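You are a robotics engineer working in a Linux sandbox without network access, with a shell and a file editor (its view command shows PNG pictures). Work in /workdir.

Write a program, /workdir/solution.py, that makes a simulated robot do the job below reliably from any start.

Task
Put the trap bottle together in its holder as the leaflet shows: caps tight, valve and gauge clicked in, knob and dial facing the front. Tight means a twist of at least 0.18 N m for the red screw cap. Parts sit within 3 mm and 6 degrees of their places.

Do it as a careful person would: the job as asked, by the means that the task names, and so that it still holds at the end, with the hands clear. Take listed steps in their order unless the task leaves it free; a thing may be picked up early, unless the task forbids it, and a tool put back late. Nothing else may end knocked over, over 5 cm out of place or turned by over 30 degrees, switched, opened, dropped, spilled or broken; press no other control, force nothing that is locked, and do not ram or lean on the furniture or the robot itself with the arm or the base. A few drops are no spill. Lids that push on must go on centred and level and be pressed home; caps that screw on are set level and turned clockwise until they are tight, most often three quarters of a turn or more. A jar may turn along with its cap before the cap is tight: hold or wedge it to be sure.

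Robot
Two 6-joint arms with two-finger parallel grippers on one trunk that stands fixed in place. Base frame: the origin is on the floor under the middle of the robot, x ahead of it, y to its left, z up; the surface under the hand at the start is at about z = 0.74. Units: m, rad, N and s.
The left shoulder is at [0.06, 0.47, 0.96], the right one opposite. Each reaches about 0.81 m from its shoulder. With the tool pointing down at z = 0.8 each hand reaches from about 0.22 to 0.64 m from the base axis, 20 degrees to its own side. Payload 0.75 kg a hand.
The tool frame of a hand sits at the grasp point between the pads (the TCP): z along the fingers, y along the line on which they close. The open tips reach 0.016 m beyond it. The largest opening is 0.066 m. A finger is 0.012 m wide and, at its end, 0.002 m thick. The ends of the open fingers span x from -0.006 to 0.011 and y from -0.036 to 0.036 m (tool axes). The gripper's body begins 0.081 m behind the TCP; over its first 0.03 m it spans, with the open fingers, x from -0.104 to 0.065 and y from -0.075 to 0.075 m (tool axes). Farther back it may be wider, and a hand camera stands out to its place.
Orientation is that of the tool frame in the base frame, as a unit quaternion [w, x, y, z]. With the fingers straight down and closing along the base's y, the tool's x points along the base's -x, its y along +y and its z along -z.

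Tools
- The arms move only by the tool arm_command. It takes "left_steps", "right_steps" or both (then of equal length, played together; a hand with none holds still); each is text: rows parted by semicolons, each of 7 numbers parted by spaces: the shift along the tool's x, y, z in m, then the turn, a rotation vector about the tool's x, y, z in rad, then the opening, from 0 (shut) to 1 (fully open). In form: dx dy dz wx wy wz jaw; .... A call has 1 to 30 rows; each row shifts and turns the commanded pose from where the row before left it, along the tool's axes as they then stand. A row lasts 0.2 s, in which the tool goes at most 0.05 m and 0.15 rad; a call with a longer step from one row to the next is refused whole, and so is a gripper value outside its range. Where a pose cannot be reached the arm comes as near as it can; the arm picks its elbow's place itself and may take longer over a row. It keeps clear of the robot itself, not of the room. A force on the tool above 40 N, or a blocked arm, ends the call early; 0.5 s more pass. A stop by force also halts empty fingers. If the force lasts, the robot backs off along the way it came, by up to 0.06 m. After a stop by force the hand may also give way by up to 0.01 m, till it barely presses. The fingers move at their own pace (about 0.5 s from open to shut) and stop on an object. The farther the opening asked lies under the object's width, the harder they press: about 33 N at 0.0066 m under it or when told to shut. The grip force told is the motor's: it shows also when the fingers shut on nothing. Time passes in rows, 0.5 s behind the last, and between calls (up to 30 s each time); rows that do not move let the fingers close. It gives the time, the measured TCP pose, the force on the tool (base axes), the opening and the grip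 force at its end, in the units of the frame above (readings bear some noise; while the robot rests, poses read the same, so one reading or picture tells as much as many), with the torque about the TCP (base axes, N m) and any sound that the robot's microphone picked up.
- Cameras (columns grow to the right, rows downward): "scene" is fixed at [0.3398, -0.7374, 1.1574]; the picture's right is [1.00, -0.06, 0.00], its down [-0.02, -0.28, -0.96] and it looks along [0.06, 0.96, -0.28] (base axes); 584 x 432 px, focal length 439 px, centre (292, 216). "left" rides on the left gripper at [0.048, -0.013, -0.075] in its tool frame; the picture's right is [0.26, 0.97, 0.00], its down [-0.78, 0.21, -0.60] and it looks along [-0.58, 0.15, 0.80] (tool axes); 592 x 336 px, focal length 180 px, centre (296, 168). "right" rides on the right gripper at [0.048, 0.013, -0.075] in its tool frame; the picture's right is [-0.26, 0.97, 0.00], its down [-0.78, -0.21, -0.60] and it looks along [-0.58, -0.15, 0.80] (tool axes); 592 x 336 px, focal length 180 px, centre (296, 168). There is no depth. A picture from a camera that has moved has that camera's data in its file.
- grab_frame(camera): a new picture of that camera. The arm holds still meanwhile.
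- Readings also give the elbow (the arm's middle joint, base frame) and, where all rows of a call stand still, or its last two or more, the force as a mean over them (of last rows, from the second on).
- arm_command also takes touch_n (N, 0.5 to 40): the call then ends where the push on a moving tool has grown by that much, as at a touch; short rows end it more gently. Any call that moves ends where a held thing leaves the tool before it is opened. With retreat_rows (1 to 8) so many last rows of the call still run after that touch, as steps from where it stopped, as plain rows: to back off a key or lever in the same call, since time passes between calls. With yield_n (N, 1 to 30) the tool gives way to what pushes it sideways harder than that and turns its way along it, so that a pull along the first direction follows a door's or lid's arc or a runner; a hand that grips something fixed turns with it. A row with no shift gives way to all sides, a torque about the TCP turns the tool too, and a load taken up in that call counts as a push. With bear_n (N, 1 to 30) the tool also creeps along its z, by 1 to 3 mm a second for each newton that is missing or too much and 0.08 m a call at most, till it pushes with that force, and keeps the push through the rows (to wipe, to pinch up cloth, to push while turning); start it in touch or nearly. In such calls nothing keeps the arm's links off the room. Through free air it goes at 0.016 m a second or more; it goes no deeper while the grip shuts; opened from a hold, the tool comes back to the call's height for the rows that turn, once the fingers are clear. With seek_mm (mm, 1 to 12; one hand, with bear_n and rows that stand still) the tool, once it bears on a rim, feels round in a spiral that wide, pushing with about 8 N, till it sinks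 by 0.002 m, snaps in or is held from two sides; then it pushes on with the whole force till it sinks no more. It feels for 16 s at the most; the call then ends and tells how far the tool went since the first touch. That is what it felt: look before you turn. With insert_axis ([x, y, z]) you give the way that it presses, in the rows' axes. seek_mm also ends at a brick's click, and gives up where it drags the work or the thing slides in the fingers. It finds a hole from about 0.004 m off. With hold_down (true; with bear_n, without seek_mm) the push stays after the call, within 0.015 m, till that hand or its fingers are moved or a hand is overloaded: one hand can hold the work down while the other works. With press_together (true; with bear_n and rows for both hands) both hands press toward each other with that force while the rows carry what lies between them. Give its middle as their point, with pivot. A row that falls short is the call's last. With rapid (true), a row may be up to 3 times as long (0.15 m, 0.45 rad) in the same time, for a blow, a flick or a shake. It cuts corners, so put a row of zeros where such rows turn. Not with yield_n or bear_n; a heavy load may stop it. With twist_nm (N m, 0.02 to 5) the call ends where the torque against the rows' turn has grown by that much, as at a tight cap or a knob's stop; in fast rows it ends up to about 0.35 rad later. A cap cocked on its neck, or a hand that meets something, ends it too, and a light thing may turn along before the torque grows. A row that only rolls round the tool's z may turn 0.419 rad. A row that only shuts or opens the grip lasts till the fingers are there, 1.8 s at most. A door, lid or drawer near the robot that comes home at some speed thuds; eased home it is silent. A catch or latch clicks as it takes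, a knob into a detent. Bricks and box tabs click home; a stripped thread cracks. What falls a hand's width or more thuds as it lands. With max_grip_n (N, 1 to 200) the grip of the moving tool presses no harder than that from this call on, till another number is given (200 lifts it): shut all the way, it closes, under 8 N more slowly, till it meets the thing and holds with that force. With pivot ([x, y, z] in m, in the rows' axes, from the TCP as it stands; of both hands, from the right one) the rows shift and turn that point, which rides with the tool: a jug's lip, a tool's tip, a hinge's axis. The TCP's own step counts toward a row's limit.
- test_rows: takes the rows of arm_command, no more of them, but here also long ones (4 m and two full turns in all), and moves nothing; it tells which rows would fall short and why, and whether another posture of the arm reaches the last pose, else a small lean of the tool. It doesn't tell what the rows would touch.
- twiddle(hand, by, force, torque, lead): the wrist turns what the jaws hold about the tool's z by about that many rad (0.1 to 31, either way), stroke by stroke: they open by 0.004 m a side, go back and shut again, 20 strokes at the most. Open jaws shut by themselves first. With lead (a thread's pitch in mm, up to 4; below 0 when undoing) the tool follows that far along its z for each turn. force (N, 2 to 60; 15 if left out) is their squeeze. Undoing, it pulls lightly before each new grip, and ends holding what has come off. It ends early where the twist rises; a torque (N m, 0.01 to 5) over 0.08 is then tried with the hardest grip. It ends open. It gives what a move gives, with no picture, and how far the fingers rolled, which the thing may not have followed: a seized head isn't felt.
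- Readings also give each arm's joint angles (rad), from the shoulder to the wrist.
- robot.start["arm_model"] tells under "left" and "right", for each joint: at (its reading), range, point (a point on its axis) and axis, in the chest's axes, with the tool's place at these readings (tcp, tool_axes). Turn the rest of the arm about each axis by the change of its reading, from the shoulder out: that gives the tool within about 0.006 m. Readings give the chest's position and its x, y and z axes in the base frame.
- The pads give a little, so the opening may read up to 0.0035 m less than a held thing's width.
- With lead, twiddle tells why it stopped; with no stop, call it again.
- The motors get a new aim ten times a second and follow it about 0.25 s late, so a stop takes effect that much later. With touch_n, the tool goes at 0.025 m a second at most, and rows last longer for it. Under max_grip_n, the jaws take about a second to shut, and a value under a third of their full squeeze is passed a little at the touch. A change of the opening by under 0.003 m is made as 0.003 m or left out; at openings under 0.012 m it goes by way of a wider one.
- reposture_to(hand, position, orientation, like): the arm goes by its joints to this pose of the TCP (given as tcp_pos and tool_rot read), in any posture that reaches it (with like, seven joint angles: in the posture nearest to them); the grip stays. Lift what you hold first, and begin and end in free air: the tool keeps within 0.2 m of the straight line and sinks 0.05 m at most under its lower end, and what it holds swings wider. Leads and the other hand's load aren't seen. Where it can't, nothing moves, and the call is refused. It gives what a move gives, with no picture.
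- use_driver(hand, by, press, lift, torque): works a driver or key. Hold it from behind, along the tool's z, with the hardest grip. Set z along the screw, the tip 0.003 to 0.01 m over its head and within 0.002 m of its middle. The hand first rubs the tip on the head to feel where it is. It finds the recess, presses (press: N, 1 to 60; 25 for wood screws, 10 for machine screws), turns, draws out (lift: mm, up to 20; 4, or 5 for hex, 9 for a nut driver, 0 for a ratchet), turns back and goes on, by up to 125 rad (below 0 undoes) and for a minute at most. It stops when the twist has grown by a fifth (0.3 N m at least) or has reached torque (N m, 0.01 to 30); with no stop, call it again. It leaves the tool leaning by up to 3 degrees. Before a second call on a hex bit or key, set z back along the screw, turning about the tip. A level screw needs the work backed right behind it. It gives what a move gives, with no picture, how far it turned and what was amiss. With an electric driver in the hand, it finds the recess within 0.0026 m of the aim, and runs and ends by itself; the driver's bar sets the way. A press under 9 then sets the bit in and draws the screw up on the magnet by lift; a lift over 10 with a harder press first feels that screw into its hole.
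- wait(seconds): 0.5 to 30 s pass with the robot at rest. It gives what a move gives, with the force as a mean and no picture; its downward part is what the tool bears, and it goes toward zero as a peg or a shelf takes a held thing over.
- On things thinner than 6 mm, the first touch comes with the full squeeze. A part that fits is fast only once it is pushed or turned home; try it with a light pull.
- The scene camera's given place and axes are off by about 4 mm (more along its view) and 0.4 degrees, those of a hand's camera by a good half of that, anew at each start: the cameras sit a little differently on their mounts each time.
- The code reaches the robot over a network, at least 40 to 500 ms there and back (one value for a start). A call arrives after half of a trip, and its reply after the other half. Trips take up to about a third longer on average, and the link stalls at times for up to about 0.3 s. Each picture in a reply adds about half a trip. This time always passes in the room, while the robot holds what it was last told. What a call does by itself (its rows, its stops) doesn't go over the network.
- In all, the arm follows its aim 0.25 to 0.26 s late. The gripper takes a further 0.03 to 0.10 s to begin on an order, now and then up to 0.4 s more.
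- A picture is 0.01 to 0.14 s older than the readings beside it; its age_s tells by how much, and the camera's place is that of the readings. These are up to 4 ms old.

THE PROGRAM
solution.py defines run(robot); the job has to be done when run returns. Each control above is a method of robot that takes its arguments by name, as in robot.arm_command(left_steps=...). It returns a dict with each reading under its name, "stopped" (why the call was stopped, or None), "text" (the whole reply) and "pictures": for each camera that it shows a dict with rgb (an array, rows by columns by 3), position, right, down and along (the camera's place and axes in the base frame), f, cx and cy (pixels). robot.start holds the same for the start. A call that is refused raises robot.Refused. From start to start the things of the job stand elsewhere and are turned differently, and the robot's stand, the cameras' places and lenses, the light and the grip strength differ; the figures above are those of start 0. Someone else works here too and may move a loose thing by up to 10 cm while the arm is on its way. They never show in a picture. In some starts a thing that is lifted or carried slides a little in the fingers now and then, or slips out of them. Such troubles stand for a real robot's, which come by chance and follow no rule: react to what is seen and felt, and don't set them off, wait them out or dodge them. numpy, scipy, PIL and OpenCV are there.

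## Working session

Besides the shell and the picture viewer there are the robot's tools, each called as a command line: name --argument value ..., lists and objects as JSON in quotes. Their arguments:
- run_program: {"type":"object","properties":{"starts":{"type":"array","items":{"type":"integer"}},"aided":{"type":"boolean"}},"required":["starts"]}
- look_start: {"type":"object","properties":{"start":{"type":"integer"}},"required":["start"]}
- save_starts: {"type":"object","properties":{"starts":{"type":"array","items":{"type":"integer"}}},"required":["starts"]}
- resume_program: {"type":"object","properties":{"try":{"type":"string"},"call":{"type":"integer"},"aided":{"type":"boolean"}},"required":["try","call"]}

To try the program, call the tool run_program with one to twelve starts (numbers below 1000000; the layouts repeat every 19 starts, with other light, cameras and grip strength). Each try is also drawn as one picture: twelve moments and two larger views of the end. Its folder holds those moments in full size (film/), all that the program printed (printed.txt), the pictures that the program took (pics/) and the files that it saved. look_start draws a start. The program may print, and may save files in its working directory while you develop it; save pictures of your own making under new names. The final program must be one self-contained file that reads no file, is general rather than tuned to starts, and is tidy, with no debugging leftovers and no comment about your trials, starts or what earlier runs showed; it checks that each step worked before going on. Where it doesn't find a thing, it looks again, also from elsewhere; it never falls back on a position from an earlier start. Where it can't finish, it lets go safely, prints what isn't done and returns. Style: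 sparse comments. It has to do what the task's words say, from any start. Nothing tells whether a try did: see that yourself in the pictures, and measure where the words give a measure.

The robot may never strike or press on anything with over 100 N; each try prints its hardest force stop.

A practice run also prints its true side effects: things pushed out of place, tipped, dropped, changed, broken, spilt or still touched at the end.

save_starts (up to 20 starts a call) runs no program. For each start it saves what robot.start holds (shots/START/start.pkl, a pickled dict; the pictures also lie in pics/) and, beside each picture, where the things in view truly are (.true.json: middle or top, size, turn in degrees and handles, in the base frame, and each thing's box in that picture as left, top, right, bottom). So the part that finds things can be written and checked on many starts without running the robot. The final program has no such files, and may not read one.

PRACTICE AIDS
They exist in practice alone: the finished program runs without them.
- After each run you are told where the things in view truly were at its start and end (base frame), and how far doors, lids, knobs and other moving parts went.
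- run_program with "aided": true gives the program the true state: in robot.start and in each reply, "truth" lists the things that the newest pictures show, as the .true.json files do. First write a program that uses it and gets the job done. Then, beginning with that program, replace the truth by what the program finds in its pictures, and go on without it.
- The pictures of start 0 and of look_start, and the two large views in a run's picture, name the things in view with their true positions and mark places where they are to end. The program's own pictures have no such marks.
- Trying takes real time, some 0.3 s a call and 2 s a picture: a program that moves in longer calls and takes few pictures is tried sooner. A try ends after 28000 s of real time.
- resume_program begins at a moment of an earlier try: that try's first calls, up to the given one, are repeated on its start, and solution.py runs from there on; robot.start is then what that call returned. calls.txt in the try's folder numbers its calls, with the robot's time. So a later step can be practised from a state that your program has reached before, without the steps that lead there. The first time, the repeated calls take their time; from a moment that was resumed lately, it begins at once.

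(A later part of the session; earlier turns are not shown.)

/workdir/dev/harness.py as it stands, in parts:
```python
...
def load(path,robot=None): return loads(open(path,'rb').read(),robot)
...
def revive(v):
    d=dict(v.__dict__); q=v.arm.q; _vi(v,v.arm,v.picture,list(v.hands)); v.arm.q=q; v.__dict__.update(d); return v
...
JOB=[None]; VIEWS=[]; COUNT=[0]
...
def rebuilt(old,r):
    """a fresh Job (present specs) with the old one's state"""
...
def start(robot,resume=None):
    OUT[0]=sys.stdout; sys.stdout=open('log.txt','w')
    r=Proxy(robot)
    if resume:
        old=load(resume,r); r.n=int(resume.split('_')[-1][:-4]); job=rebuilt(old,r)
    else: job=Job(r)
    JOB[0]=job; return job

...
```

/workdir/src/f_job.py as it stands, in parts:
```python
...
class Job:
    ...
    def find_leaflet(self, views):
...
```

```bash
cd /workdir; grep -n "def places" -A32 solution.py
```

```text
774:def places(views, family, rest, heights, yaws):
775-    """The likeliest places and yaws on the bench for a thing, with what sits in it, that rests in a given way."""
776-    edges = []
777-    for thing in family:
778-        M = rest @ inv(family[0].pose) @ thing.pose
779-        for side in (-1, 1):
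780-            points, steps, _ = thing.body.edges(apply(inv(M), np.array([0.001, 0.001, side])))
781-            edges.append(np.c_[apply(M, points), steps @ M[:3, :3].T])
782-    edges = np.vstack(edges)
783-    colour = family[0].body.shapes[0].colour
784-    layers = [(plan(views, h, colour), edges[np.abs(edges[:, 2] - h) < 0.0035]) for h in heights]
785-    scores = np.zeros((len(yaws),) + BENCH_X.shape)
786-    for score, yaw in zip(scores, yaws):
787-        for grain, layer in layers:
788-            points, steps = apply(turn(2, yaw), layer[:, :3]), apply(turn(2, yaw), layer[:, 3:])
789-            length, angle = norm(steps[:, :2], axis=1), 2 * np.arctan2(steps[:, 1], steps[:, 0])
790-            cells = np.round(points[:, :2] / CELL).astype(int)
791-            half = np.abs(cells).max()
792-            for k, part in enumerate((np.cos(angle), np.sin(angle))):
793-                kernel = np.zeros((2 * half + 1, 2 * half + 1), np.float32)
794-                np.add.at(kernel, (cells[:, 1] + half, cells[:, 0] + half), -part * length / length.sum())
795-                score += cv2.filter2D(grain[..., k], -1, kernel, borderType=cv2.BORDER_CONSTANT)
796-    best = scores.max(0) * ramp(cv2.GaussianBlur(layers[0][0][..., 2], (0, 0), 3), 0, 0.3)
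797-    while best.max() > 0.05:
798-        at = np.unravel_index(best.argmax(), best.shape)
799-        yield standing(BENCH_X[at], BENCH_Y[at], yaws[scores[:, at[0], at[1]].argmax()])
800-        best[np.hypot(BENCH_X - BENCH_X[at], BENCH_Y - BENCH_Y[at]) < 0.02] = 0
801-
802-
803-def colour_share(views, family, things):
804-    """How much of the coloured surface that should show has its colour."""
805-    good, total = 1.0, 2.0
806-    for view, thing in itertools.product(views, family):
```

run_program --starts '[212,213,214,215,216,217,218,219,220,221,222,223]' --aided false

```text
start 212: the program did not end by itself; ended at 64 s after 38 calls; force stops 0; side effects: none; picture: runs/051_start212/film.png
truly, at the start (base frame, m): three-neck bottle middle [0.504, -0.19, 0.81], turned 75.0 degrees; long dip tube middle [0.568, 0.136, 0.833], turned -67.0 degrees; short outlet tube middle [0.588, 0.088, 0.876], turned -67.0 degrees; red screw cap middle [0.477, 0.236, 0.749], turned 33.0 degrees; red screw cap middle [0.374, 0.08, 0.749], turned -108.0 degrees; vent valve middle [0.31, -0.122, 0.782], turned -91.0 degrees; vacuum gauge middle [0.316, -0.188, 0.789], turned -91.0 degrees; fitting block middle [0.317, -0.158, 0.753], turned -91.0 degrees; yellow vial middle [0.46, 0.765, 0.774], turned -90.0 degrees; orange plug middle [0.451, -0.329, 0.746], turned 90.0 degrees; orange lead middle [0.359, -0.352, 0.743]; blue vial middle [0.512, 0.765, 0.774], turned -90.0 degrees; orange plug middle [0.451, -0.375, 0.746], turned 90.0 degrees; tap block middle [0.538, 0.7, 0.749], turned -90.0 degrees; red vial middle [0.564, 0.765, 0.774], turned -90.0 degrees; orange plug middle [0.451, -0.424, 0.746], turned 90.0 degrees
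truly, at the end (base frame, m): three-neck bottle middle [0.504, -0.19, 0.81], turned 75.0 degrees; long dip tube middle [0.568, 0.136, 0.833], turned -67.0 degrees; short outlet tube middle [0.588, 0.088, 0.876], turned -67.0 degrees; red screw cap middle [0.477, 0.236, 0.749], turned 33.0 degrees; red screw cap middle [0.374, 0.08, 0.749], turned -108.0 degrees; vent valve middle [0.31, -0.122, 0.782], turned -91.0 degrees; vacuum gauge middle [0.316, -0.188, 0.789], turned -91.0 degrees; orange plug middle [0.451, -0.329, 0.746], turned 90.0 degrees; orange plug middle [0.451, -0.375, 0.746], turned 90.0 degrees; leaflet middle [0.775, -0.023, 0.873], turned -89.0 degrees; orange plug middle [0.451, -0.424, 0.746], turned 90.0 degrees; orange lead middle [0.359, -0.352, 0.743]; fitting block middle [0.317, -0.158, 0.753], turned -91.0 degrees; orange plug middle [0.451, -0.47, 0.746], turned 90.0 degrees; cartridge block middle [0.538, 0.635, 0.749], turned -90.0 degrees; tube stand middle [0.578, 0.112, 0.806], turned -67.0 degrees

start 213: the program ran to its end; ended at 1016 s after 605 calls; force stops 0; side effects: none; picture: runs/051_start213/film.png
truly, at the start (base frame, m): three-neck bottle middle [0.586, -0.018, 0.81], turned 53.0 degrees; long dip tube middle [0.633, 0.322, 0.833], turned -114.0 degrees; short outlet tube middle [0.611, 0.275, 0.876], turned -114.0 degrees; red screw cap middle [0.436, 0.422, 0.749], turned -99.0 degrees; red screw cap middle [0.467, 0.324, 0.749], turned -103.0 degrees; vent valve middle [0.376, 0.096, 0.782], turned -106.0 degrees; vacuum gauge middle [0.366, 0.031, 0.789], turned -106.0 degrees; fitting block middle [0.374, 0.06, 0.753], turned -106.0 degrees; orange lead middle [0.409, -0.202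, 0.743]; orange plug middle [0.501, -0.179, 0.746], turned 90.0 degrees; tube stand middle [0.622, 0.299, 0.806], turned -114.0 degrees; orange plug middle [0.501, -0.226, 0.746], turned 90.0 degrees; orange lead middle [0.409, -0.297, 0.743]
truly, at the end (base frame, m): three-neck bottle middle [0.519, 0.189, 0.816], turned -91.0 degrees; long dip tube middle [0.533, 0.226, 0.847], turned -69.0 degrees; short outlet tube middle [0.532, 0.152, 0.89], turned -105.0 degrees; red screw cap middle [0.533, 0.226, 0.883], turned -50.0 degrees; red screw cap middle [0.532, 0.152, 0.883], turned 94.0 degrees; vent valve middle [0.524, 0.19, 0.88], turned -94.0 degrees; vacuum gauge middle [0.532, 0.189, 0.936], turned -91.0 degrees; orange lead middle [0.409, -0.392, 0.743]; orange plug middle [0.501, -0.416, 0.746], turned 90.0 degrees; orange plug middle [0.501, -0.369, 0.746], turned 90.0 degrees; orange lead middle [0.409, -0.297, 0.743]; orange plug middle [0.501, -0.321, 0.746], turned 90.0 degrees; new diaphragm middle [0.437, -0.86, 0.758], turned -90.0 degrees; orange plug middle [0.501, -0.274, 0.746], turned 90.0 degrees
The trap bottle is put together.

start 214: the program did not end by itself; ended at 68 s after 38 calls; force stops 0; side effects: none; picture: runs/051_start214/film.png
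truly, at the start (base frame, m): three-neck bottle middle [0.484, -0.227, 0.81], turned -2.0 degrees; long dip tube middle [0.571, 0.114, 0.833], turned -78.0 degrees; short outlet tube middle [0.582, 0.064, 0.876], turned -78.0 degrees; red screw cap middle [0.452, 0.202, 0.749], turned 38.0 degrees; red screw cap middle [0.349, 0.12, 0.749], turned -97.0 degrees; vent valve middle [0.291, -0.027, 0.782], turned -85.0 degrees; vacuum gauge middle [0.304, -0.091, 0.789], turned -85.0 degrees; yellow vial middle [0.46, 0.765, 0.774], turned -90.0 degrees; blue vial middle [0.512, 0.765, 0.774], turned -90.0 degrees; fitting block middle [0.302, -0.061, 0.753], turned -85.0 degrees; tap block middle [0.538, 0.7, 0.749], turned -90.0 degrees; red vial middle [0.564, 0.765, 0.774], turned -90.0 degrees; vial block middle [0.538, 0.765, 0.749], turned -90.0 degrees; cartridge block middle [0.538, 0.635, 0.749], turned -90.0 degrees; orange lead middle [0.359, -0.352, 0.743]; green vial middle [0.616, 0.765, 0.774], turned -90.0 degrees
truly, at the end (base frame, m): three-neck bottle middle [0.484, -0.227, 0.81], turned -2.0 degrees; long dip tube middle [0.571, 0.114, 0.833], turned -78.0 degrees; short outlet tube middle [0.582, 0.064, 0.876], turned -78.0 degrees; red screw cap middle [0.452, 0.202, 0.749], turned 38.0 degrees; red screw cap middle [0.349, 0.12, 0.749], turned -97.0 degrees; vent valve middle [0.291, -0.027, 0.782], turned -85.0 degrees; vacuum gauge middle [0.304, -0.091, 0.789], turned -85.0 degrees; orange plug middle [0.451, -0.329, 0.746], turned 90.0 degrees; orange plug middle [0.451, -0.376, 0.746], turned 90.0 degrees; orange plug middle [0.451, -0.424, 0.746], turned 90.0 degrees; leaflet middle [0.773, 0.022, 0.873], turned -79.0 degrees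; orange lead middle [0.359, -0.352, 0.743]; tube stand middle [0.577, 0.089, 0.806], turned -78.0 degrees; yellow vial middle [0.46, 0.765, 0.774], turned -90.0 degrees; cartridge block middle [0.538, 0.635, 0.749], turned -90.0 degrees; blue vial middle [0.512, 0.765, 0.774], turned -90.0 degrees

start 215: the program ran to its end; ended at 1082 s after 707 calls; force stops 0; side effects: none; picture: runs/051_start215/film.png
truly, at the start (base frame, m): three-neck bottle middle [0.443, -0.209, 0.81], turned 14.0 degrees; long dip tube middle [0.54, 0.234, 0.833], turned -79.0 degrees; short outlet tube middle [0.55, 0.183, 0.876], turned -79.0 degrees; red screw cap middle [0.296, 0.21, 0.749], turned -158.0 degrees; red screw cap middle [0.382, 0.181, 0.749], turned -62.0 degrees; vent valve middle [0.361, 0.004, 0.782], turned -92.0 degrees; vacuum gauge middle [0.367, -0.061, 0.789], turned -92.0 degrees; fitting block middle [0.368, -0.031, 0.753], turned -92.0 degrees; tube stand middle [0.545, 0.209, 0.806], turned -79.0 degrees; orange lead middle [0.359, -0.352, 0.743]; orange plug middle [0.451, -0.329, 0.746], turned 90.0 degrees
truly, at the end (base frame, m): three-neck bottle middle [0.469, 0.039, 0.816], turned -90.0 degrees; long dip tube middle [0.483, 0.076, 0.847], turned -59.0 degrees; orange lead middle [0.359, -0.542, 0.743]; orange lead middle [0.359, -0.447, 0.743]; orange plug middle [0.451, -0.566, 0.746], turned 90.0 degrees; orange plug middle [0.451, -0.519, 0.746], turned 90.0 degrees; orange plug middle [0.451, -0.471, 0.746], turned 90.0 degrees; orange plug middle [0.451, -0.424, 0.746], turned 90.0 degrees; orange lead middle [0.359, -0.352, 0.743]; orange plug middle [0.451, -0.376, 0.746], turned 90.0 degrees;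 orange plug middle [0.451, -0.329, 0.746], turned 90.0 degrees
The trap bottle is put together.

start 216: the program ran to its end; ended at 785 s after 492 calls; force stops 0; side effects: none; picture: runs/051_start216/film.png
truly, at the start (base frame, m): three-neck bottle middle [0.444, -0.173, 0.81], turned 2.0 degrees; long dip tube middle [0.597, 0.236, 0.833], turned -103.0 degrees; short outlet tube middle [0.585, 0.185, 0.876], turned -103.0 degrees; red screw cap middle [0.325, 0.256, 0.749], turned -63.0 degrees; red screw cap middle [0.347, 0.109, 0.749], turned -165.0 degrees; vent valve middle [0.312, -0.119, 0.782], turned -102.0 degrees; vacuum gauge middle [0.306, -0.184, 0.789], turned -102.0 degrees; yellow vial middle [0.46, 0.765, 0.774], turned -90.0 degrees; blue vial middle [0.512, 0.765, 0.774], turned -90.0 degrees; fitting block middle [0.312, -0.155, 0.753], turned -102.0 degrees; tap block middle [0.538, 0.7, 0.749], turned -90.0 degrees; red vial middle [0.564, 0.765, 0.774], turned -90.0 degrees; vial block middle [0.538, 0.765, 0.749], turned -90.0 degrees; cartridge block middle [0.538, 0.635, 0.749], turned -90.0 degrees; valve part block middle [0.448, 0.95, 0.749], turned -90.0 degrees; green vial middle [0.616, 0.765, 0.774], turned -90.0 degrees
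truly, at the end (base frame, m): three-neck bottle middle [0.468, 0.039, 0.816], turned -89.0 degrees; long dip tube middle [0.482, 0.076, 0.847], turned -45.0 degrees; short outlet tube middle [0.482, 0.002, 0.89], turned -90.0 degrees; red screw cap middle [0.482, 0.076, 0.883], turned -20.0 degrees; red screw cap middle [0.482, 0.002, 0.883], turned -106.0 degrees; vent valve middle [0.474, 0.039, 0.88], turned -90.0 degrees; vacuum gauge middle [0.481, 0.038, 0.936], turned -89.0 degrees; orange lead middle [0.359, -0.542, 0.743]; orange lead middle [0.359, -0.447, 0.743]; orange plug middle [0.451, -0.566, 0.746], turned 90.0 degrees; orange plug middle [0.451, -0.519, 0.746], turned 90.0 degrees; orange plug middle [0.451, -0.471, 0.746], turned 90.0 degrees; orange plug middle [0.451, -0.424, 0.746], turned 90.0 degrees; orange lead middle [0.359, -0.352, 0.743]; cartridge block middle [0.538, 0.635, 0.749], turned -90.0 degrees; orange plug middle [0.451, -0.376, 0.746], turned 90.0 degrees
The trap bottle is put together.

start 217: the program ran to its end; ended at 908 s after 469 calls; force stops 0; side effects: none; picture: runs/051_start217/film.png
truly, at the start (base frame, m): three-neck bottle middle [0.492, -0.156, 0.81], turned 124.0 degrees; long dip tube middle [0.514, 0.255, 0.833], turned -63.0 degrees; short outlet tube middle [0.538, 0.209, 0.876], turned -63.0 degrees; red screw cap middle [0.403, 0.237, 0.749], turned -87.0 degrees; red screw cap middle [0.341, -0.012, 0.749], turned -113.0 degrees; vent valve middle [0.34, -0.143, 0.782], turned -103.0 degrees; vacuum gauge middle [0.334, -0.208, 0.789], turned -103.0 degrees; yellow vial middle [0.46, 0.765, 0.774], turned -90.0 degrees; blue vial middle [0.512, 0.765, 0.774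], turned -90.0 degrees; fitting block middle [0.34, -0.179, 0.753], turned -103.0 degrees; red vial middle [0.564, 0.765, 0.774], turned -90.0 degrees; vial block middle [0.538, 0.765, 0.749], turned -90.0 degrees; tap block middle [0.538, 0.7, 0.749], turned -90.0 degrees; green vial middle [0.616, 0.765, 0.774], turned -90.0 degrees; orange lead middle [0.359, -0.352, 0.743]; orange plug middle [0.451, -0.329, 0.746], turned 90.0 degrees
truly, at the end (base frame, m): three-neck bottle middle [0.468, 0.039, 0.816], turned -91.0 degrees; long dip tube middle [0.482, 0.075, 0.847], turned -47.0 degrees; short outlet tube middle [0.481, 0.001, 0.89], turned -31.0 degrees; red screw cap middle [0.482, 0.075, 0.883], turned 31.0 degrees; red screw cap middle [0.482, 0.001, 0.883], turned 18.0 degrees; vent valve middle [0.474, 0.039, 0.88], turned -92.0 degrees; vacuum gauge middle [0.482, 0.039, 0.936], turned -93.0 degrees; orange lead middle [0.359, -0.542, 0.743]; orange lead middle [0.359, -0.447, 0.743]; orange plug middle [0.451, -0.566, 0.746], turned 90.0 degrees; orange plug middle [0.451, -0.519, 0.746], turned 90.0 degrees; orange plug middle [0.451, -0.471, 0.746], turned 90.0 degrees; orange plug middle [0.451, -0.424, 0.746], turned 90.0 degrees; orange lead middle [0.359, -0.352, 0.743]; yellow vial middle [0.46, 0.765, 0.774], turned -90.0 degrees; cartridge block middle [0.538, 0.635, 0.749], turned -90.0 degrees
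The trap bottle is put together.

start 218: the program did not end by itself; ended at 70 s after 38 calls; force stops 0; side effects: none; picture: runs/051_start218/film.png
truly, at the start (base frame, m): three-neck bottle middle [0.523, -0.042, 0.81], turned -64.0 degrees; long dip tube middle [0.511, 0.332, 0.833], turned -103.0 degrees; short outlet tube middle [0.499, 0.281, 0.876], turned -103.0 degrees; red screw cap middle [0.371, 0.206, 0.749], turned -177.0 degrees; red screw cap middle [0.397, 0.112, 0.749], turned -178.0 degrees; vent valve middle [0.313, -0.002, 0.782], turned -62.0 degrees; vacuum gauge middle [0.35, -0.056, 0.789], turned -62.0 degrees; fitting block middle [0.336, -0.03, 0.753], turned -62.0 degrees; yellow vial middle [0.46, 0.815, 0.774], turned -90.0 degrees; blue vial middle [0.512, 0.815, 0.774], turned -90.0 degrees; orange lead middle [0.359, -0.302, 0.743]; tap block middle [0.538, 0.75, 0.749], turned -90.0 degrees; vial block middle [0.538, 0.815, 0.749], turned -90.0 degrees; red vial middle [0.564, 0.815, 0.774], turned -90.0 degrees; cartridge block middle [0.538, 0.685, 0.749], turned -90.0 degrees; orange plug middle [0.451, -0.326, 0.746], turned 90.0 degrees
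truly, at the end (base frame, m): three-neck bottle middle [0.523, -0.042, 0.81], turned -64.0 degrees; long dip tube middle [0.511, 0.332, 0.833], turned -103.0 degrees; short outlet tube middle [0.499, 0.281, 0.876], turned -103.0 degrees; red screw cap middle [0.371, 0.206, 0.749], turned -177.0 degrees; red screw cap middle [0.397, 0.112, 0.749], turned -178.0 degrees; vent valve middle [0.313, -0.002, 0.782], turned -62.0 degrees; vacuum gauge middle [0.35, -0.056, 0.789], turned -62.0 degrees; orange plug middle [0.451, -0.279, 0.746], turned 90.0 degrees; orange plug middle [0.451, -0.326, 0.746], turned 90.0 degrees; orange plug middle [0.451, -0.374, 0.746], turned 90.0 degrees; orange plug middle [0.451, -0.421, 0.746], turned 90.0 degrees; orange lead middle [0.359, -0.302, 0.743]; orange lead middle [0.359, -0.397, 0.743]; cartridge block middle [0.538, 0.685, 0.749], turned -90.0 degrees; leaflet middle [0.767, 0.07, 0.873], turned -103.0 degrees; tube stand middle [0.505, 0.307, 0.806], turned -103.0 degrees

start 219: the program ran to its end; ended at 756 s after 503 calls; force stops 0; side effects: none; picture: runs/051_start219/film.png
truly, at the start (base frame, m): three-neck bottle middle [0.461, -0.201, 0.81], turned 83.0 degrees; long dip tube middle [0.504, 0.153, 0.833], turned -107.0 degrees; short outlet tube middle [0.489, 0.103, 0.876], turned -107.0 degrees; red screw cap middle [0.347, 0.169, 0.749], turned -111.0 degrees; red screw cap middle [0.35, -0.018, 0.749], turned -177.0 degrees; vent valve middle [0.306, -0.135, 0.782], turned -72.0 degrees; vacuum gauge middle [0.334, -0.194, 0.789], turned -72.0 degrees; yellow vial middle [0.46, 0.665, 0.774], turned -90.0 degrees; blue vial middle [0.512, 0.665, 0.774], turned -90.0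 degrees; red vial middle [0.564, 0.665, 0.774], turned -90.0 degrees; vial block middle [0.538, 0.665, 0.749], turned -90.0 degrees; tap block middle [0.538, 0.6, 0.749], turned -90.0 degrees; fitting block middle [0.325, -0.166, 0.753], turned -72.0 degrees; valve part block middle [0.448, 0.85, 0.749], turned -90.0 degrees; cartridge block middle [0.538, 0.535, 0.749], turned -90.0 degrees; green vial middle [0.616, 0.665, 0.774], turned -90.0 degrees
truly, at the end (base frame, m): three-neck bottle middle [0.469, -0.061, 0.816], turned -91.0 degrees; long dip tube middle [0.483, -0.025, 0.847], turned -32.0 degrees; short outlet tube middle [0.481, -0.099, 0.89], turned -95.0 degrees; red screw cap middle [0.483, -0.025, 0.883], turned 149.0 degrees; red screw cap middle [0.481, -0.099, 0.883], turned -30.0 degrees; vent valve middle [0.474, -0.062, 0.88], turned -89.0 degrees; vacuum gauge middle [0.482, -0.061, 0.936], turned -88.0 degrees; orange lead middle [0.359, -0.547, 0.743]; orange lead middle [0.359, -0.452, 0.743]; yellow vial middle [0.46, 0.665, 0.774], turned -90.0 degrees; orange lead middle [0.359, -0.642, 0.743]; orange plug middle [0.451, -0.524, 0.746], turned 90.0 degrees; orange plug middle [0.451, -0.571, 0.746], turned 90.0 degrees; orange plug middle [0.451, -0.476, 0.746], turned 90.0 degrees; orange plug middle [0.451, -0.619, 0.746], turned 90.0 degrees; blue vial middle [0.512, 0.665, 0.774], turned -90.0 degrees
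The trap bottle is put together.

start 220: the program ran to its end; ended at 1091 s after 540 calls; force stops 0; side effects: none; picture: runs/051_start220/film.png
truly, at the start (base frame, m): three-neck bottle middle [0.491, -0.18, 0.81], turned 160.0 degrees; long dip tube middle [0.556, 0.267, 0.833], turned -98.0 degrees; short outlet tube middle [0.548, 0.216, 0.876], turned -98.0 degrees; red screw cap middle [0.305, 0.235, 0.749], turned -95.0 degrees; red screw cap middle [0.396, 0.104, 0.749], turned -179.0 degrees; vent valve middle [0.338, -0.054, 0.782], turned -89.0 degrees; vacuum gauge middle [0.347, -0.119, 0.789], turned -89.0 degrees; yellow vial middle [0.46, 0.765, 0.774], turned -90.0 degrees; blue vial middle [0.512, 0.765, 0.774], turned -90.0 degrees; fitting block middle [0.347, -0.089, 0.753], turned -89.0 degrees; tap block middle [0.538, 0.7, 0.749], turned -90.0 degrees; vial block middle [0.538, 0.765, 0.749], turned -90.0 degrees; red vial middle [0.564, 0.765, 0.774], turned -90.0 degrees; cartridge block middle [0.538, 0.635, 0.749], turned -90.0 degrees; valve part block middle [0.448, 0.95, 0.749], turned -90.0 degrees; green vial middle [0.616, 0.765, 0.774], turned -90.0 degrees
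truly, at the end (base frame, m): three-neck bottle middle [0.469, 0.039, 0.816], turned -91.0 degrees; long dip tube middle [0.482, 0.076, 0.847], turned -92.0 degrees; short outlet tube middle [0.482, 0.001, 0.89], turned -76.0 degrees; red screw cap middle [0.483, 0.075, 0.883], turned 119.0 degrees; red screw cap middle [0.482, 0.001, 0.883], turned 29.0 degrees; vent valve middle [0.474, 0.039, 0.88], turned -92.0 degrees; vacuum gauge middle [0.482, 0.039, 0.936], turned -92.0 degrees; orange lead middle [0.359, -0.542, 0.743]; orange lead middle [0.359, -0.447, 0.743]; orange plug middle [0.451, -0.566, 0.746], turned 90.0 degrees; orange plug middle [0.451, -0.519, 0.746], turned 90.0 degrees; orange plug middle [0.451, -0.471, 0.746], turned 90.0 degrees; orange plug middle [0.451, -0.424, 0.746], turned 90.0 degrees; orange lead middle [0.359, -0.352, 0.743]; yellow vial middle [0.46, 0.765, 0.774], turned -90.0 degrees; cartridge block middle [0.538, 0.635, 0.749], turned -90.0 degrees
The trap bottle is put together.

start 221: the program ran to its end; ended at 751 s after 487 calls; force stops 0; side effects: none; picture: runs/051_start221/film.png
truly, at the start (base frame, m): three-neck bottle middle [0.477, -0.188, 0.81], turned 172.0 degrees; long dip tube middle [0.467, 0.26, 0.833], turned -105.0 degrees; short outlet tube middle [0.453, 0.21, 0.876], turned -105.0 degrees; red screw cap middle [0.308, 0.265, 0.749], turned -110.0 degrees; red screw cap middle [0.315, 0.143, 0.749], turned -48.0 degrees; vent valve middle [0.326, -0.077, 0.782], turned -84.0 degrees; vacuum gauge middle [0.34, -0.141, 0.789], turned -84.0 degrees; fitting block middle [0.337, -0.111, 0.753], turned -84.0 degrees; tube stand middle [0.46, 0.235, 0.806],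 turned -105.0 degrees; orange lead middle [0.359, -0.352, 0.743]; orange plug middle [0.451, -0.329, 0.746], turned 90.0 degrees; orange plug middle [0.451, -0.375, 0.746], turned 90.0 degrees; orange lead middle [0.359, -0.447, 0.743]; orange plug middle [0.451, -0.424, 0.746], turned 90.0 degrees; orange plug middle [0.451, -0.47, 0.746], turned 90.0 degrees
truly, at the end (base frame, m): three-neck bottle middle [0.469, 0.039, 0.816], turned -90.0 degrees; long dip tube middle [0.483, 0.076, 0.847], turned -61.0 degrees; short outlet tube middle [0.482, 0.002, 0.89], turned -45.0 degrees; red screw cap middle [0.483, 0.076, 0.883], turned -56.0 degrees; red screw cap middle [0.482, 0.002, 0.883], turned 180.0 degrees; vent valve middle [0.475, 0.039, 0.88], turned -92.0 degrees; vacuum gauge middle [0.483, 0.039, 0.936], turned -91.0 degrees; orange lead middle [0.359, -0.542, 0.743]; orange lead middle [0.359, -0.447, 0.743]; orange plug middle [0.451, -0.565, 0.746], turned 90.0 degrees; orange plug middle [0.451, -0.519, 0.746], turned 90.0 degrees; orange plug middle [0.451, -0.47, 0.746], turned 90.0 degrees; orange plug middle [0.451, -0.424, 0.746], turned 90.0 degrees; orange lead middle [0.359, -0.352, 0.743]; orange plug middle [0.451, -0.375, 0.746], turned 90.0 degrees; cartridge block middle [0.538, 0.635, 0.749], turned -90.0 degrees
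The trap bottle is put together.

start 222: the program did not end by itself; ended at 77 s after 38 calls; force stops 0; side effects: none; picture: runs/051_start222/film.png
truly, at the start (base frame, m): three-neck bottle middle [0.538, -0.173, 0.81], turned -86.0 degrees; long dip tube middle [0.542, 0.208, 0.833], turned -71.0 degrees; short outlet tube middle [0.559, 0.158, 0.876], turned -71.0 degrees; red screw cap middle [0.336, 0.24, 0.749], turned -69.0 degrees; red screw cap middle [0.388, 0.161, 0.749], turned -86.0 degrees; vent valve middle [0.35, 0.02, 0.782], turned -91.0 degrees; vacuum gauge middle [0.357, -0.045, 0.789], turned -91.0 degrees; fitting block middle [0.357, -0.015, 0.753], turned -91.0 degrees; yellow vial middle [0.46, 0.765, 0.774], turned -90.0 degrees; blue vial middle [0.512, 0.765, 0.774], turned -90.0 degrees; orange plug middle [0.451, -0.329, 0.746], turned 90.0 degrees; orange lead middle [0.359, -0.352, 0.743]; red vial middle [0.564, 0.765, 0.774], turned -90.0 degrees; tap block middle [0.538, 0.7, 0.749], turned -90.0 degrees; vial block middle [0.538, 0.765, 0.749], turned -90.0 degrees; cartridge block middle [0.538, 0.635, 0.749], turned -90.0 degrees
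truly, at the end (base frame, m): three-neck bottle middle [0.538, -0.173, 0.81], turned -86.0 degrees; long dip tube middle [0.542, 0.208, 0.833], turned -71.0 degrees; short outlet tube middle [0.559, 0.158, 0.876], turned -71.0 degrees; red screw cap middle [0.336, 0.24, 0.749], turned -69.0 degrees; red screw cap middle [0.388, 0.161, 0.749], turned -86.0 degrees; vent valve middle [0.35, 0.02, 0.782], turned -91.0 degrees; vacuum gauge middle [0.357, -0.045, 0.789], turned -91.0 degrees; orange plug middle [0.451, -0.329, 0.746], turned 90.0 degrees; leaflet middle [0.732, -0.021, 0.873], turned -90.0 degrees; orange plug middle [0.451, -0.376, 0.746], turned 90.0 degrees; orange plug middle [0.451, -0.424, 0.746], turned 90.0 degrees; orange lead middle [0.359, -0.352, 0.743]; orange plug middle [0.451, -0.471, 0.746], turned 90.0 degrees; yellow vial middle [0.46, 0.765, 0.774], turned -90.0 degrees; cartridge block middle [0.538, 0.635, 0.749], turned -90.0 degrees; fitting block middle [0.357, -0.015, 0.753], turned -91.0 degrees

start 223: the program did not end by itself; ended at 68 s after 38 calls; force stops 0; side effects: none; picture: runs/051_start223/film.png
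truly, at the start (base frame, m): three-neck bottle middle [0.51, -0.131, 0.81], turned -84.0 degrees; long dip tube middle [0.477, 0.282, 0.833], turned -101.0 degrees; short outlet tube middle [0.467, 0.231, 0.876], turned -101.0 degrees; red screw cap middle [0.348, 0.223, 0.749], turned -65.0 degrees; red screw cap middle [0.319, 0.118, 0.749], turned -84.0 degrees; vent valve middle [0.321, -0.124, 0.782], turned -71.0 degrees; vacuum gauge middle [0.35, -0.183, 0.789], turned -71.0 degrees; tube stand middle [0.472, 0.256, 0.806], turned -101.0 degrees; fitting block middle [0.34, -0.154, 0.753], turned -71.0 degrees; orange lead middle [0.359, -0.352, 0.743]; orange plug middle [0.451, -0.329, 0.746], turned 90.0 degrees; leaflet middle [0.719, 0.048, 0.873], turned -86.0 degrees
truly, at the end (base frame, m): three-neck bottle middle [0.51, -0.131, 0.81], turned -84.0 degrees; long dip tube middle [0.477, 0.282, 0.833], turned -101.0 degrees; short outlet tube middle [0.467, 0.231, 0.876], turned -101.0 degrees; red screw cap middle [0.348, 0.223, 0.749], turned -65.0 degrees; red screw cap middle [0.319, 0.118, 0.749], turned -84.0 degrees; vent valve middle [0.321, -0.124, 0.782], turned -71.0 degrees; vacuum gauge middle [0.35, -0.183, 0.789], turned -71.0 degrees; orange plug middle [0.451, -0.329, 0.746], turned 90.0 degrees; orange plug middle [0.451, -0.375, 0.746], turned 90.0 degrees; orange plug middle [0.451, -0.424, 0.746], turned 90.0 degrees; fitting block middle [0.34, -0.154, 0.753], turned -71.0 degrees; leaflet middle [0.719, 0.048, 0.873], turned -86.0 degrees; orange lead middle [0.359, -0.352, 0.743]; cartridge block middle [0.538, 0.635, 0.749], turned -90.0 degrees; tap block middle [0.538, 0.7, 0.749], turned -90.0 degrees; blue vial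 middle [0.512, 0.765, 0.774], turned -90.0 degrees
```

```bash
cd /workdir; for s in 212 214 218; do echo == $s; ls runs/051_start$s; cat runs/051_start$s/printed.txt | tail -20; tail -3 runs/051_start$s/calls.txt | cut -c1-200; done; free -m; ps aux --sort=-rss | head -5 | cut -c1-200
```

```text
== 212
calls.txt
film
film.png
pics
printed.txt
solution.py
36 61.1 s grab_frame
37 63.4 s arm_command
38 63.5 s grab_frame
== 214
calls.txt
film
film.png
pics
printed.txt
solution.py
36 65.1 s grab_frame
37 67.5 s arm_command
38 67.6 s grab_frame
== 218
calls.txt
film
film.png
pics
printed.txt
solution.py
36 67.6 s grab_frame
37 70.1 s arm_command
38 70.2 s grab_frame
               total        used        free      shared  buff/cache   available
Mem:            3984         390        3510          13         331        3594
Swap:              0           0           0
USER       PID %CPU %MEM    VSZ   RSS TTY      STAT START   TIME COMMAND
root         1  0.3  0.3  67472 14872 ?        S<Ll Dec30   7:22 /process_api --firecracker-init --addr 0.0.0.0:2024 --max-ws-buffer-size 32768 --block-local-connections --log-vsock-port 5002 --contro
agent     4604  0.0  0.1   7112  4128 ?        R    10:37   0:00 ps aux --sort=-rss
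agent     4584  0.0  0.0   6072  3308 ?        S    10:37   0:00 bash /dev/fd/3
```

```bash
cd /workdir; grep -n "^def hunt" -A28 solution.py; grep -n "^def rate" -A32 solution.py; grep -n "^LEAFLET" -B1 -A6 solution.py; cat dev/harness.py | head -80
```

```text
867:def hunt(views, thing, things, candidates, freedom):
868-    """Keeps a thing's pose unless one of many candidates fits the pictures clearly better; returns its likeness."""
869-    starts, found = [thing.local, *distinct(thing.body, candidates, rate(views, thing, candidates), 10)], []
870-    for thing.local in starts:
871-        for reaches in ([4, 2], [2, 0])[:1 + bool(found)]:
872-            fit(views, [thing], {thing: freedom}, reaches, others=things)
873-        found.append((likeness(views, [thing], things), thing.local))
874-    score, best = max(found, key=lambda f: f[0])
875-    if score < 1.15 * found[0][0] + 0.03:
876-        score, best = found[0][0], starts[0]
877-    thing.local = best
878-    return score
879-
880-
881-def tumbled(views, thing, point):
882-    """The likeliest poses of a thing that lies or leans any way, with its yellow part about over a point."""
883-    def scores(poses):
884-        marks = thing.yellow @ poses[:, :3, :3].transpose(0, 2, 1) + poses[:, None, :3, 3]
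885-        yellow = votes(views, "yellow", marks.reshape(-1, 3)).reshape(len(poses), -1).mean(1)
886-        return rate(views, thing, poses) * (0.3 + yellow)
887-
888-    yaw, tilt, roll = combinations(*[rad(range(*steps)) for steps in ((0, 360, 15), (45, 136, 15), (0, 360, 18))])
889-    poses = turn(2, yaw) @ turn(1, tilt) @ turn(2, roll)
890-    x, y, _ = (point - poses[:, :3, :3] @ thing.yellow.mean(0)).T
891-    poses = shift(x, y, TABLE - (poses[:, 2, :3] @ thing.body.skin.T).min(1)) @ poses
892-    poses = [shift(*aside) @ poses for aside in grid(0.009, 0.004)]
893-    thing.local, middle, found = shift(*point) @ FORWARD, shift(*thing.body.middle), []
894-    jiggles = np.random.default_rng(0).normal(size=(3, 120, 6)) * FALLEN * [[[0.8]], [[0.5]], [[0.25]]]
895-    jiggles = [middle @ [SAME, *map(twist, row)] @ inv(middle) for row in jiggles]
838:def rate(views, thing, candidates):
839-    """How well each of many local poses, not far from a thing's present one, lies on the pictures' grain."""
840-    good, total = 0, 30
841-    for view in views:
842-        M = view.pose(thing)
843-        eye = apply(inv(M), view.eye)
844-        points, steps, _ = thing.body.edges(eye)
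845-        keep = np.flatnonzero(~thing.body.hides(points, eye))
846-        keep = keep[::len(keep) // 300 + 1]
847-        poses = M @ inv(thing.local) @ candidates
848-        a, b = [view.project(p @ poses[:, :3, :3].transpose(0, 2, 1) + poses[:, None, :3, 3])
849-                for p in (points[keep], points[keep] + 0.1 * steps[keep])]
850-        x, y = np.moveaxis(10 * (b - a), -1, 0)
851-        length = np.hypot(x, y) + 1e-9
852-        weight = np.minimum(length, 4) * ((a > 0) & (a < view.size)).all(-1)
853-        grain = sample(cv2.GaussianBlur(view.grain, (0, 0), 1.2), a)
854-        good += (weight * (grain[..., 0] * (y * y - x * x) - grain[..., 1] * 2 * x * y) / length ** 2).sum(1)
855-        total += weight.sum(1)
856-    return good / total
857-
858-
859-def distinct(body, poses, scores, count):
860-    """The best of many poses, leaving out those that are much like a better one."""
861-    marks = poses[:, :3] @ np.c_[body.middle + 0.7 * body.radius * np.eye(3), np.ones(3)].T
862-    for _ in range(count):
863-        yield poses[scores.argmax()]
864-        scores = np.where(norm(marks - marks[scores.argmax()], axis=1).max(1) < 0.004, -1, scores)
865-
866-
867-def hunt(views, thing, things, candidates, freedom):
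868-    """Keeps a thing's pose unless one of many candidates fits the pictures clearly better; returns its likeness."""
869-    starts, found = [thing.local, *distinct(thing.body, candidates, rate(views, thing, candidates), 10)], []
870-    for thing.local in starts:
460-BLOCK = Body(box(-0.025, 0.025, -0.065, 0.065, 0, BLOCK_TOP))
461:LEAFLET = Body(Block((0, -0.184, 0, -0.211, 0.211), (0.266, -0.146, -0.145, -0.211, 0.211)))
462-CAP = Body(Round(0.0167, 0.0006, 0.0188, "tbsf", 0.0135, colour="red"),
463-           Round(0.014, 0.0165, 0.0188, "h", 0.0067, colour="red"))
464-VALVE = Body(Round(0.0118, 0, VALVE_TOP, "tbsh", 0.0047, colour="black"), Round(0.009, -0.017, 0, "bs", colour="white"),
465-             Round(0.0088, 0.0178, 0.028, at=shift(z=0.0114) @ FORWARD, colour="yellow"))
466-GAUGE = Body(Round(0.0239, -0.0104, 0.0102, at=shift(z=0.033) @ FORWARD), Round(0.0077, 0, 0.009, "s"),
467-             Round(0.0039, -0.011, 0, "bs"))
import sys,os,pickle,time,io,traceback; sys.path.insert(0,'/workdir/dev')
import numpy as np, cv2, trap
from trap import *
np.set_printoptions(precision=1,suppress=True,linewidth=200)
Grip.__new__.__defaults__=(False,)
def wrap(a): return (a+PI)%(2*PI)-PI
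BODIES={k:v for k,v in vars(trap).items() if isinstance(v,Body)}
class P(pickle.Pickler):
    def persistent_id(s,o):
        if isinstance(o,Proxy) or type(o).__name__ in('Robot','R'): return 'robot'
        if isinstance(o,Body):
            for k,v in BODIES.items():
                if v is o: return k
class U(pickle.Unpickler):
    def persistent_load(s,k): return s.robot if k=='robot' else BODIES[k]
def dumps(o): b=io.BytesIO(); P(b).dump(o); return b.getvalue()
def loads(b,robot=None): u=U(io.BytesIO(b)); u.robot=robot; return u.load()
def load(path,robot=None): return loads(open(path,'rb').read(),robot)
class Proxy:
    def __init__(s,r): s.r=r; s.n=0; s.start=r.start; s.Refused=r.Refused; s.truth=None; s.clock=0; s.t0=time.time()
    def __getattr__(s,k):
        f=getattr(s.r,k)
        def call(**a):
            s.n+=1; x=f(**a); s.clock=x.get('clock',s.clock)
            if x.get('truth'): s.truth=x['truth']
            extra=[l for l in x.get('text','').split('\n') if l.startswith('heard')]
            if extra or x.get('stopped'): print('      [%d %.0fs]'%(s.n,s.clock),x.get('stopped') or '',*extra)
            return x
        return call
_vi=View.__init__
def vinit(s,arm,picture,arms): _vi(s,arm,picture,arms); s.picture=picture; s.truth=getattr(arm.robot,'truth',None); s.n=getattr(arm.robot,'n',0)
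View.__init__=vinit
View.__getstate__=lambda s:{k:v for k,v in s.__dict__.items() if k not in('light','image','grain','masks','detail')}
def revive(v):
    d=dict(v.__dict__); q=v.arm.q; _vi(v,v.arm,v.picture,list(v.hands)); v.arm.q=q; v.__dict__.update(d); return v
NAMES={'stand':'tube stand','block':'fitting','cap':'screw cap','bottle':'three','long':'long dip','short':'short out','valve':'vent valve','gauge':'vacuum gauge'}
def true_of(thing,T):
    key=[v for k,v in NAMES.items() if k in thing.name]
    c=[t for t in T or [] if key and key[0] in t['name']]
    if not c: return None
    if thing.local is None or any(getattr(x,'local',1) is None for x in thing.lineage()[:-1]): return c[0]
    return min(c,key=lambda t:norm(np.array(t['centre'])-thing.pose[:3,3]))
def middle(thing):
    return apply(thing.pose,thing.body.middle)
def versus(thing,T):
    t=true_of(thing,T)
    if t is None: return '%s: -'%thing.name
    if thing.local is None: return '%s true %s'%(thing.name,t['centre'])
    return '%s: d%s yaw %.0f/%.0f tilt %.1f/%s'%(thing.name,(middle(thing)-t['centre'])*1e3,np.degrees(wrap(yaw_of(thing.pose)+PI/2)),t.get('yaw',0),np.degrees(lean_of(thing.pose)),t.get('tilt'))
def overlay(v,things,scale=1,crop=None,others=None):
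    im=cv2.resize(v.picture['rgb'],None,fx=scale,fy=scale,interpolation=cv2.INTER_CUBIC)
    for t in things:
        _,px,n,l,g=v.outline(t,others or things)
        for p,gl in zip(px*scale,g):
            x,y=int(p[0]),int(p[1]); r=max(scale//3,1); im[y:y+r,x:x+r]=(255,0,255) if gl else (0,255,0)
    if crop is not None:
        c=v.project(np.array(crop[0])); h=crop[1]*scale; im=cv2.getRectSubPix(im,(2*h,2*h),(float(np.clip(c[0],0,592))*scale,float(np.clip(c[1],0,336))*scale))
    return im
JOB=[None]; VIEWS=[]; COUNT=[0]
def note(*a):
    r=JOB[0].robot; print('   %d %.0fs'%(r.n,r.clock),*a,flush=True)
    if a[0] in ('TROUBLE','GAVE UP','MISSED','SUMMARY') and 'let fall' not in str(a[1]): say('%d %.0fs'%(r.n,r.clock),*a)
OUT=[sys.stdout]
LAST=[None]
def say(*a):
    t=' '.join(map(str,a))[:130]
    if t.split(' ',2)[-1]!=LAST[0]: OUT[0].write(t+'\n'); OUT[0].flush()
    LAST[0]=t.split(' ',2)[-1]
def stage(job,name):
    r=job.robot; open('stage_%d.pkl'%r.n,'wb').write(dumps(job)); print('== stage %d after %s, clock %.0f, real %.0f'%(r.n,name,r.clock,time.time()-r.t0),flush=True)
trap.note=note; trap.stage=stage
_look=Job.look
def look(s,arm):
    v=_look(s,arm); VIEWS.append(v); v.before=dumps(([t.local for t in s.space.things],)); return v
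Job.look=look
def logged(name):
    f=getattr(Job,name)
    def g(s,*a,**k):
        VIEWS.clear()
        try: return f(s,*a,**k)
```

```bash
cd /workdir; cat dev/t63.py | head -40; ls dev/*.py -t | head -8; cat dev/t67.py | head -40; grep -n "^def sample" -A10 solution.py; ls runs/051_start212/pics | head -5; cat runs/051_start212/pics/*002*.json | head -40; dmesg 2>/dev/null | tail -5; cat /sys/fs/cgroup/memory.max 2>/dev/null; ulimit -a | grep -i mem
```

```text
from harness import *
from multiprocessing import Pool
trap.note=lambda *a:None
def one(k):
    name,old,views,part,t=load('/workdir/dev/cases/%02d.pkl'%k); views=[revive(v) for v in views]
    part.yellow=BRASS if part.name=='gauge' else KNOB; job=old
    part.parent=part.local=None
    known=job.space.known(); out=[]; t0=time.time()
    for h in (0.014,0.03):
        for p in peaks(views,'yellow',h,0.014,2,known):
            if abs(p[1]-job.holder.pose[1,3])>0.45: continue
            part.local=shift(*p-part.yellow.mean(0))
            near=best_views(views,part,5); res=[]
            for M in tumbled(near,part,p):
                part.local=M
                fit(near,[part],{part:FALLEN},[3,1.5,0],others=known+[part])
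                for part.local in (part.local,part.local@turn(2,PI)):
                    res.append((likeness(near,[part],known+[part])*(gauge_signs(near,part) if part.name=='gauge' else 1),part.local))
            s,part.local=max(res,key=lambda r:r[0])
            out.append('%.2f d%.0f tilt %.0f up %.2f yaw %.0f low %.0f'%(s,norm(middle(part)-t['centre'])*1e3,np.degrees(lean_of(part.pose)),part.pose[2,0],np.degrees(np.arctan2(*part.pose[1::-1,0])),(part.lowest-TABLE)*1e3))
    return '%d %s %s %s %.0fs | '%(k,name,part.name,t.get('tilt'),time.time()-t0)+' | '.join(out)
with Pool(2) as p:
    for r in p.imap(one,[int(a) for a in sys.argv[1:]] or range(24)): print(r,flush=True)
dev/solution_v40.py
dev/trap.py
dev/t69.py
dev/t68.py
dev/stub_adopt.py
dev/harness.py
dev/t67.py
dev/t63.py
from harness import *
class R: n=0; clock=0
job=rebuilt(load('/workdir/runs/048_start208/stage_476.pkl'),R()); JOB[0]=job
def yaws(): return [round(float(np.degrees(yaw_of(inv(job.holder.pose)@p.pose))),1) for p in (job.bottle,job.parts[5],job.gauge)]
print(yaws())
g=job.gauge
for lo,hi in ((516,517),):
    views=saved_views('047_start208',job,lo,hi)
    q={v.arm:v.hands[v.arm] for v in views}
    for v in views: v.hands=q
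    for _ in range(3): job.locate(g,g.socket,views); print(yaws())
ims=[overlay(v,[job.parts[5],g],3,(apply(g.pose,0.01*UP),90),job.space.known()) for v in views]
for n in (522,524,536):
    views=saved_views('047_start208',job,n,n)
    if n==536: job.bottle.local=shift(*job.bottle.origin)
    job.locate(job.bottle,job.holder,views); print(n,yaws())
ims.append(overlay(views[0],job.space.family(job.holder),2,(apply(job.bottle.pose,0.06*UP),135),job.space.known()))
cv2.imwrite('/workdir/v/g6.png',np.hstack(ims)[...,::-1])
520:def sample(image, pixels):
521-    flat = np.clip(pixels - 0.5, -100, 2000).astype(np.float32).reshape(-1, 2)
522-    rows = np.resize(flat, (len(flat) // 1000 + 1, 1000, 2))
523-    values = cv2.remap(image, rows, None, cv2.INTER_LINEAR).reshape((-1,) + image.shape[2:])
524-    return values[:len(flat)].reshape(pixels.shape[:-1] + image.shape[2:])
525-
526-
527-def grid(span, step):
528-    ticks = np.arange(-int(span / step), int(span / step) + 1) * step
529-    return np.stack(np.meshgrid(ticks, ticks), -1).reshape(-1, 2)
530-
000_left.json
000_left.png
000_right.json
000_right.png
000_scene.json
max locked memory           (kbytes, -l) 8192
max memory size             (kbytes, -m) unlimited
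virtual memory              (kbytes, -v) unlimitedcat: 'runs/051_start212/pics/*002*.json': No such file or directory
```

```bash
cd /workdir; grep -n "def saved_views" -A28 dev/harness.py; ls runs/051_start212/pics | head -12; cat runs/051_start212/calls.txt | head -8; grep -ln "find_leaflet" dev/*.py; ls runs/048_start208/*.pkl | head -3;  ls runs/04*/survey*.pkl runs/03*/survey*.pkl 2>/dev/null | head
```

```text
169:def saved_views(run,job,lo,hi):
170-    """views rebuilt from a run's pictures, the other arm taken as parked"""
171-    import glob,json
172-    from PIL import Image
173-    out=[]
174-    for f in sorted(glob.glob('/workdir/runs/%s/pics/*.json'%run)):
175-        n,hand=os.path.basename(f)[:-5].split('_')[:2]
176-        if hand not in SIDE or not lo<=int(n)<=hi: continue
177-        p=json.load(open(f)); p['rgb']=np.array(Image.open(f[:-5]+'.png').convert('RGB'))
178-        arm=[a for a in job.arms if a.hand==hand][0]; o=job.space.other(arm)
179-        o.q=o.solve(mirrored(o,*PARKED))[0]; o.gap=arm.gap=OPENING
180-        out.append(View(arm,p,job.arms)); out[-1].n=int(n)
181-    return out
182-def adopt(robot,stage_file,n=0,lost=('gauge',),near=None):
183-    """goes on in a try that was not logged, with the state of a logged one on the same start"""
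184-    import glob
185-    job=start(robot,stage_file); job.robot.n=n
186-    if job.leaflet.local is None:
187-        old,views,_=load(glob.glob(os.path.dirname(stage_file)+'/survey_*.pkl')[0])
188-        m=dict(zip(old.arms,job.arms))
189-        for v in views: revive(v); v.arm=m[v.arm]; v.hands={m[a]:x for a,x in v.hands.items()}
190-        job.find_leaflet(views); del views
191-    if n:
192-        for a in job.arms:
193-            s=robot.start
194-            x=job.robot.reposture_to(hand=a.hand,position=list(s[a.hand+'_tcp_pos']),orientation=list(s[a.hand+'_tool_rot']))
195-            a.read(s); a.aim=a.q.copy(); a.read(x); a.jaw=a.gap
196-    for p in job.parts:
197-        if p.name in lost:
000_left.json
000_left.png
000_right.json
000_right.png
000_scene.json
000_scene.png
004_left.json
004_left.png
006_left.json
006_left.png
009_left.json
009_left.png
1 2.9 s arm_command
2 5.5 s arm_command
3 5.6 s grab_frame
4 7.9 s arm_command
5 8.0 s grab_frame
6 13.3 s arm_command
7 13.4 s grab_frame
8 16.1 s arm_command
dev/harness.py
dev/solution_v40.py
dev/trap.py
runs/048_start208/confirm_132.pkl
runs/048_start208/confirm_134.pkl
runs/048_start208/confirm_171.pkl
runs/031_start100/survey_38.pkl
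runs/031_start102/survey_38.pkl
runs/031_start104/survey_38.pkl
runs/031_start107/survey_38.pkl
runs/031_start110/survey_38.pkl
runs/031_start95/survey_38.pkl
runs/031_start97/survey_38.pkl
runs/031_start98/survey_38.pkl
runs/032_start114/survey_38.pkl
runs/032_start115/survey_38.pkl
```

```bash
cd /workdir; cat > dev/t70.py <<'E'
from harness import *
import glob,resource,tracemalloc
N=[]
trap.note=lambda *a:N.append(a)
class R: n=0; clock=0
fs=sorted(glob.glob('/workdir/runs/0[34]*/survey_*.pkl'))
fs=fs[::max(len(fs)//int(sys.argv[1]),1)][:int(sys.argv[1])]
for f in fs:
    old,views,_=load(f)
    job=rebuilt(old,R()); JOB[0]=job
    m=dict(zip(old.arms,job.arms))
    for v in views: revive(v); v.arm=m[v.arm]; v.hands={m[a]:x for a,x in v.hands.items()}
    job.leaflet.local=None
    t0=time.time(); tracemalloc.start(); job.find_leaflet(views); pk=tracemalloc.get_traced_memory()[1]; tracemalloc.stop()
    print(f.split('/')[-2],*N[-1][1:],'%.1fs peak %d MB rss %d'%(time.time()-t0,pk/1e6,resource.getrusage(0).ru_maxrss/1e3),flush=True)
E
cd dev; timeout 200 python t70.py 4
```

```text
031_start100 like 0.45 [-202.4   36.1   -0.    -0.    -0.   185.7] 6.7s peak 653 MB rss 1066
032_start120 like 0.46 [-222.1  -27.    -0.    -0.    -0.  -101.8] 6.3s peak 653 MB rss 1066
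036_start145 like 0.44 [-160.7   32.8   -0.     0.    -0.   316.9] 6.1s peak 653 MB rss 1066
042_start160 like 0.48 [-170.   -0.   -0.   -0.   -0.   -0.] 6.2s peak 653 MB rss 1088
```

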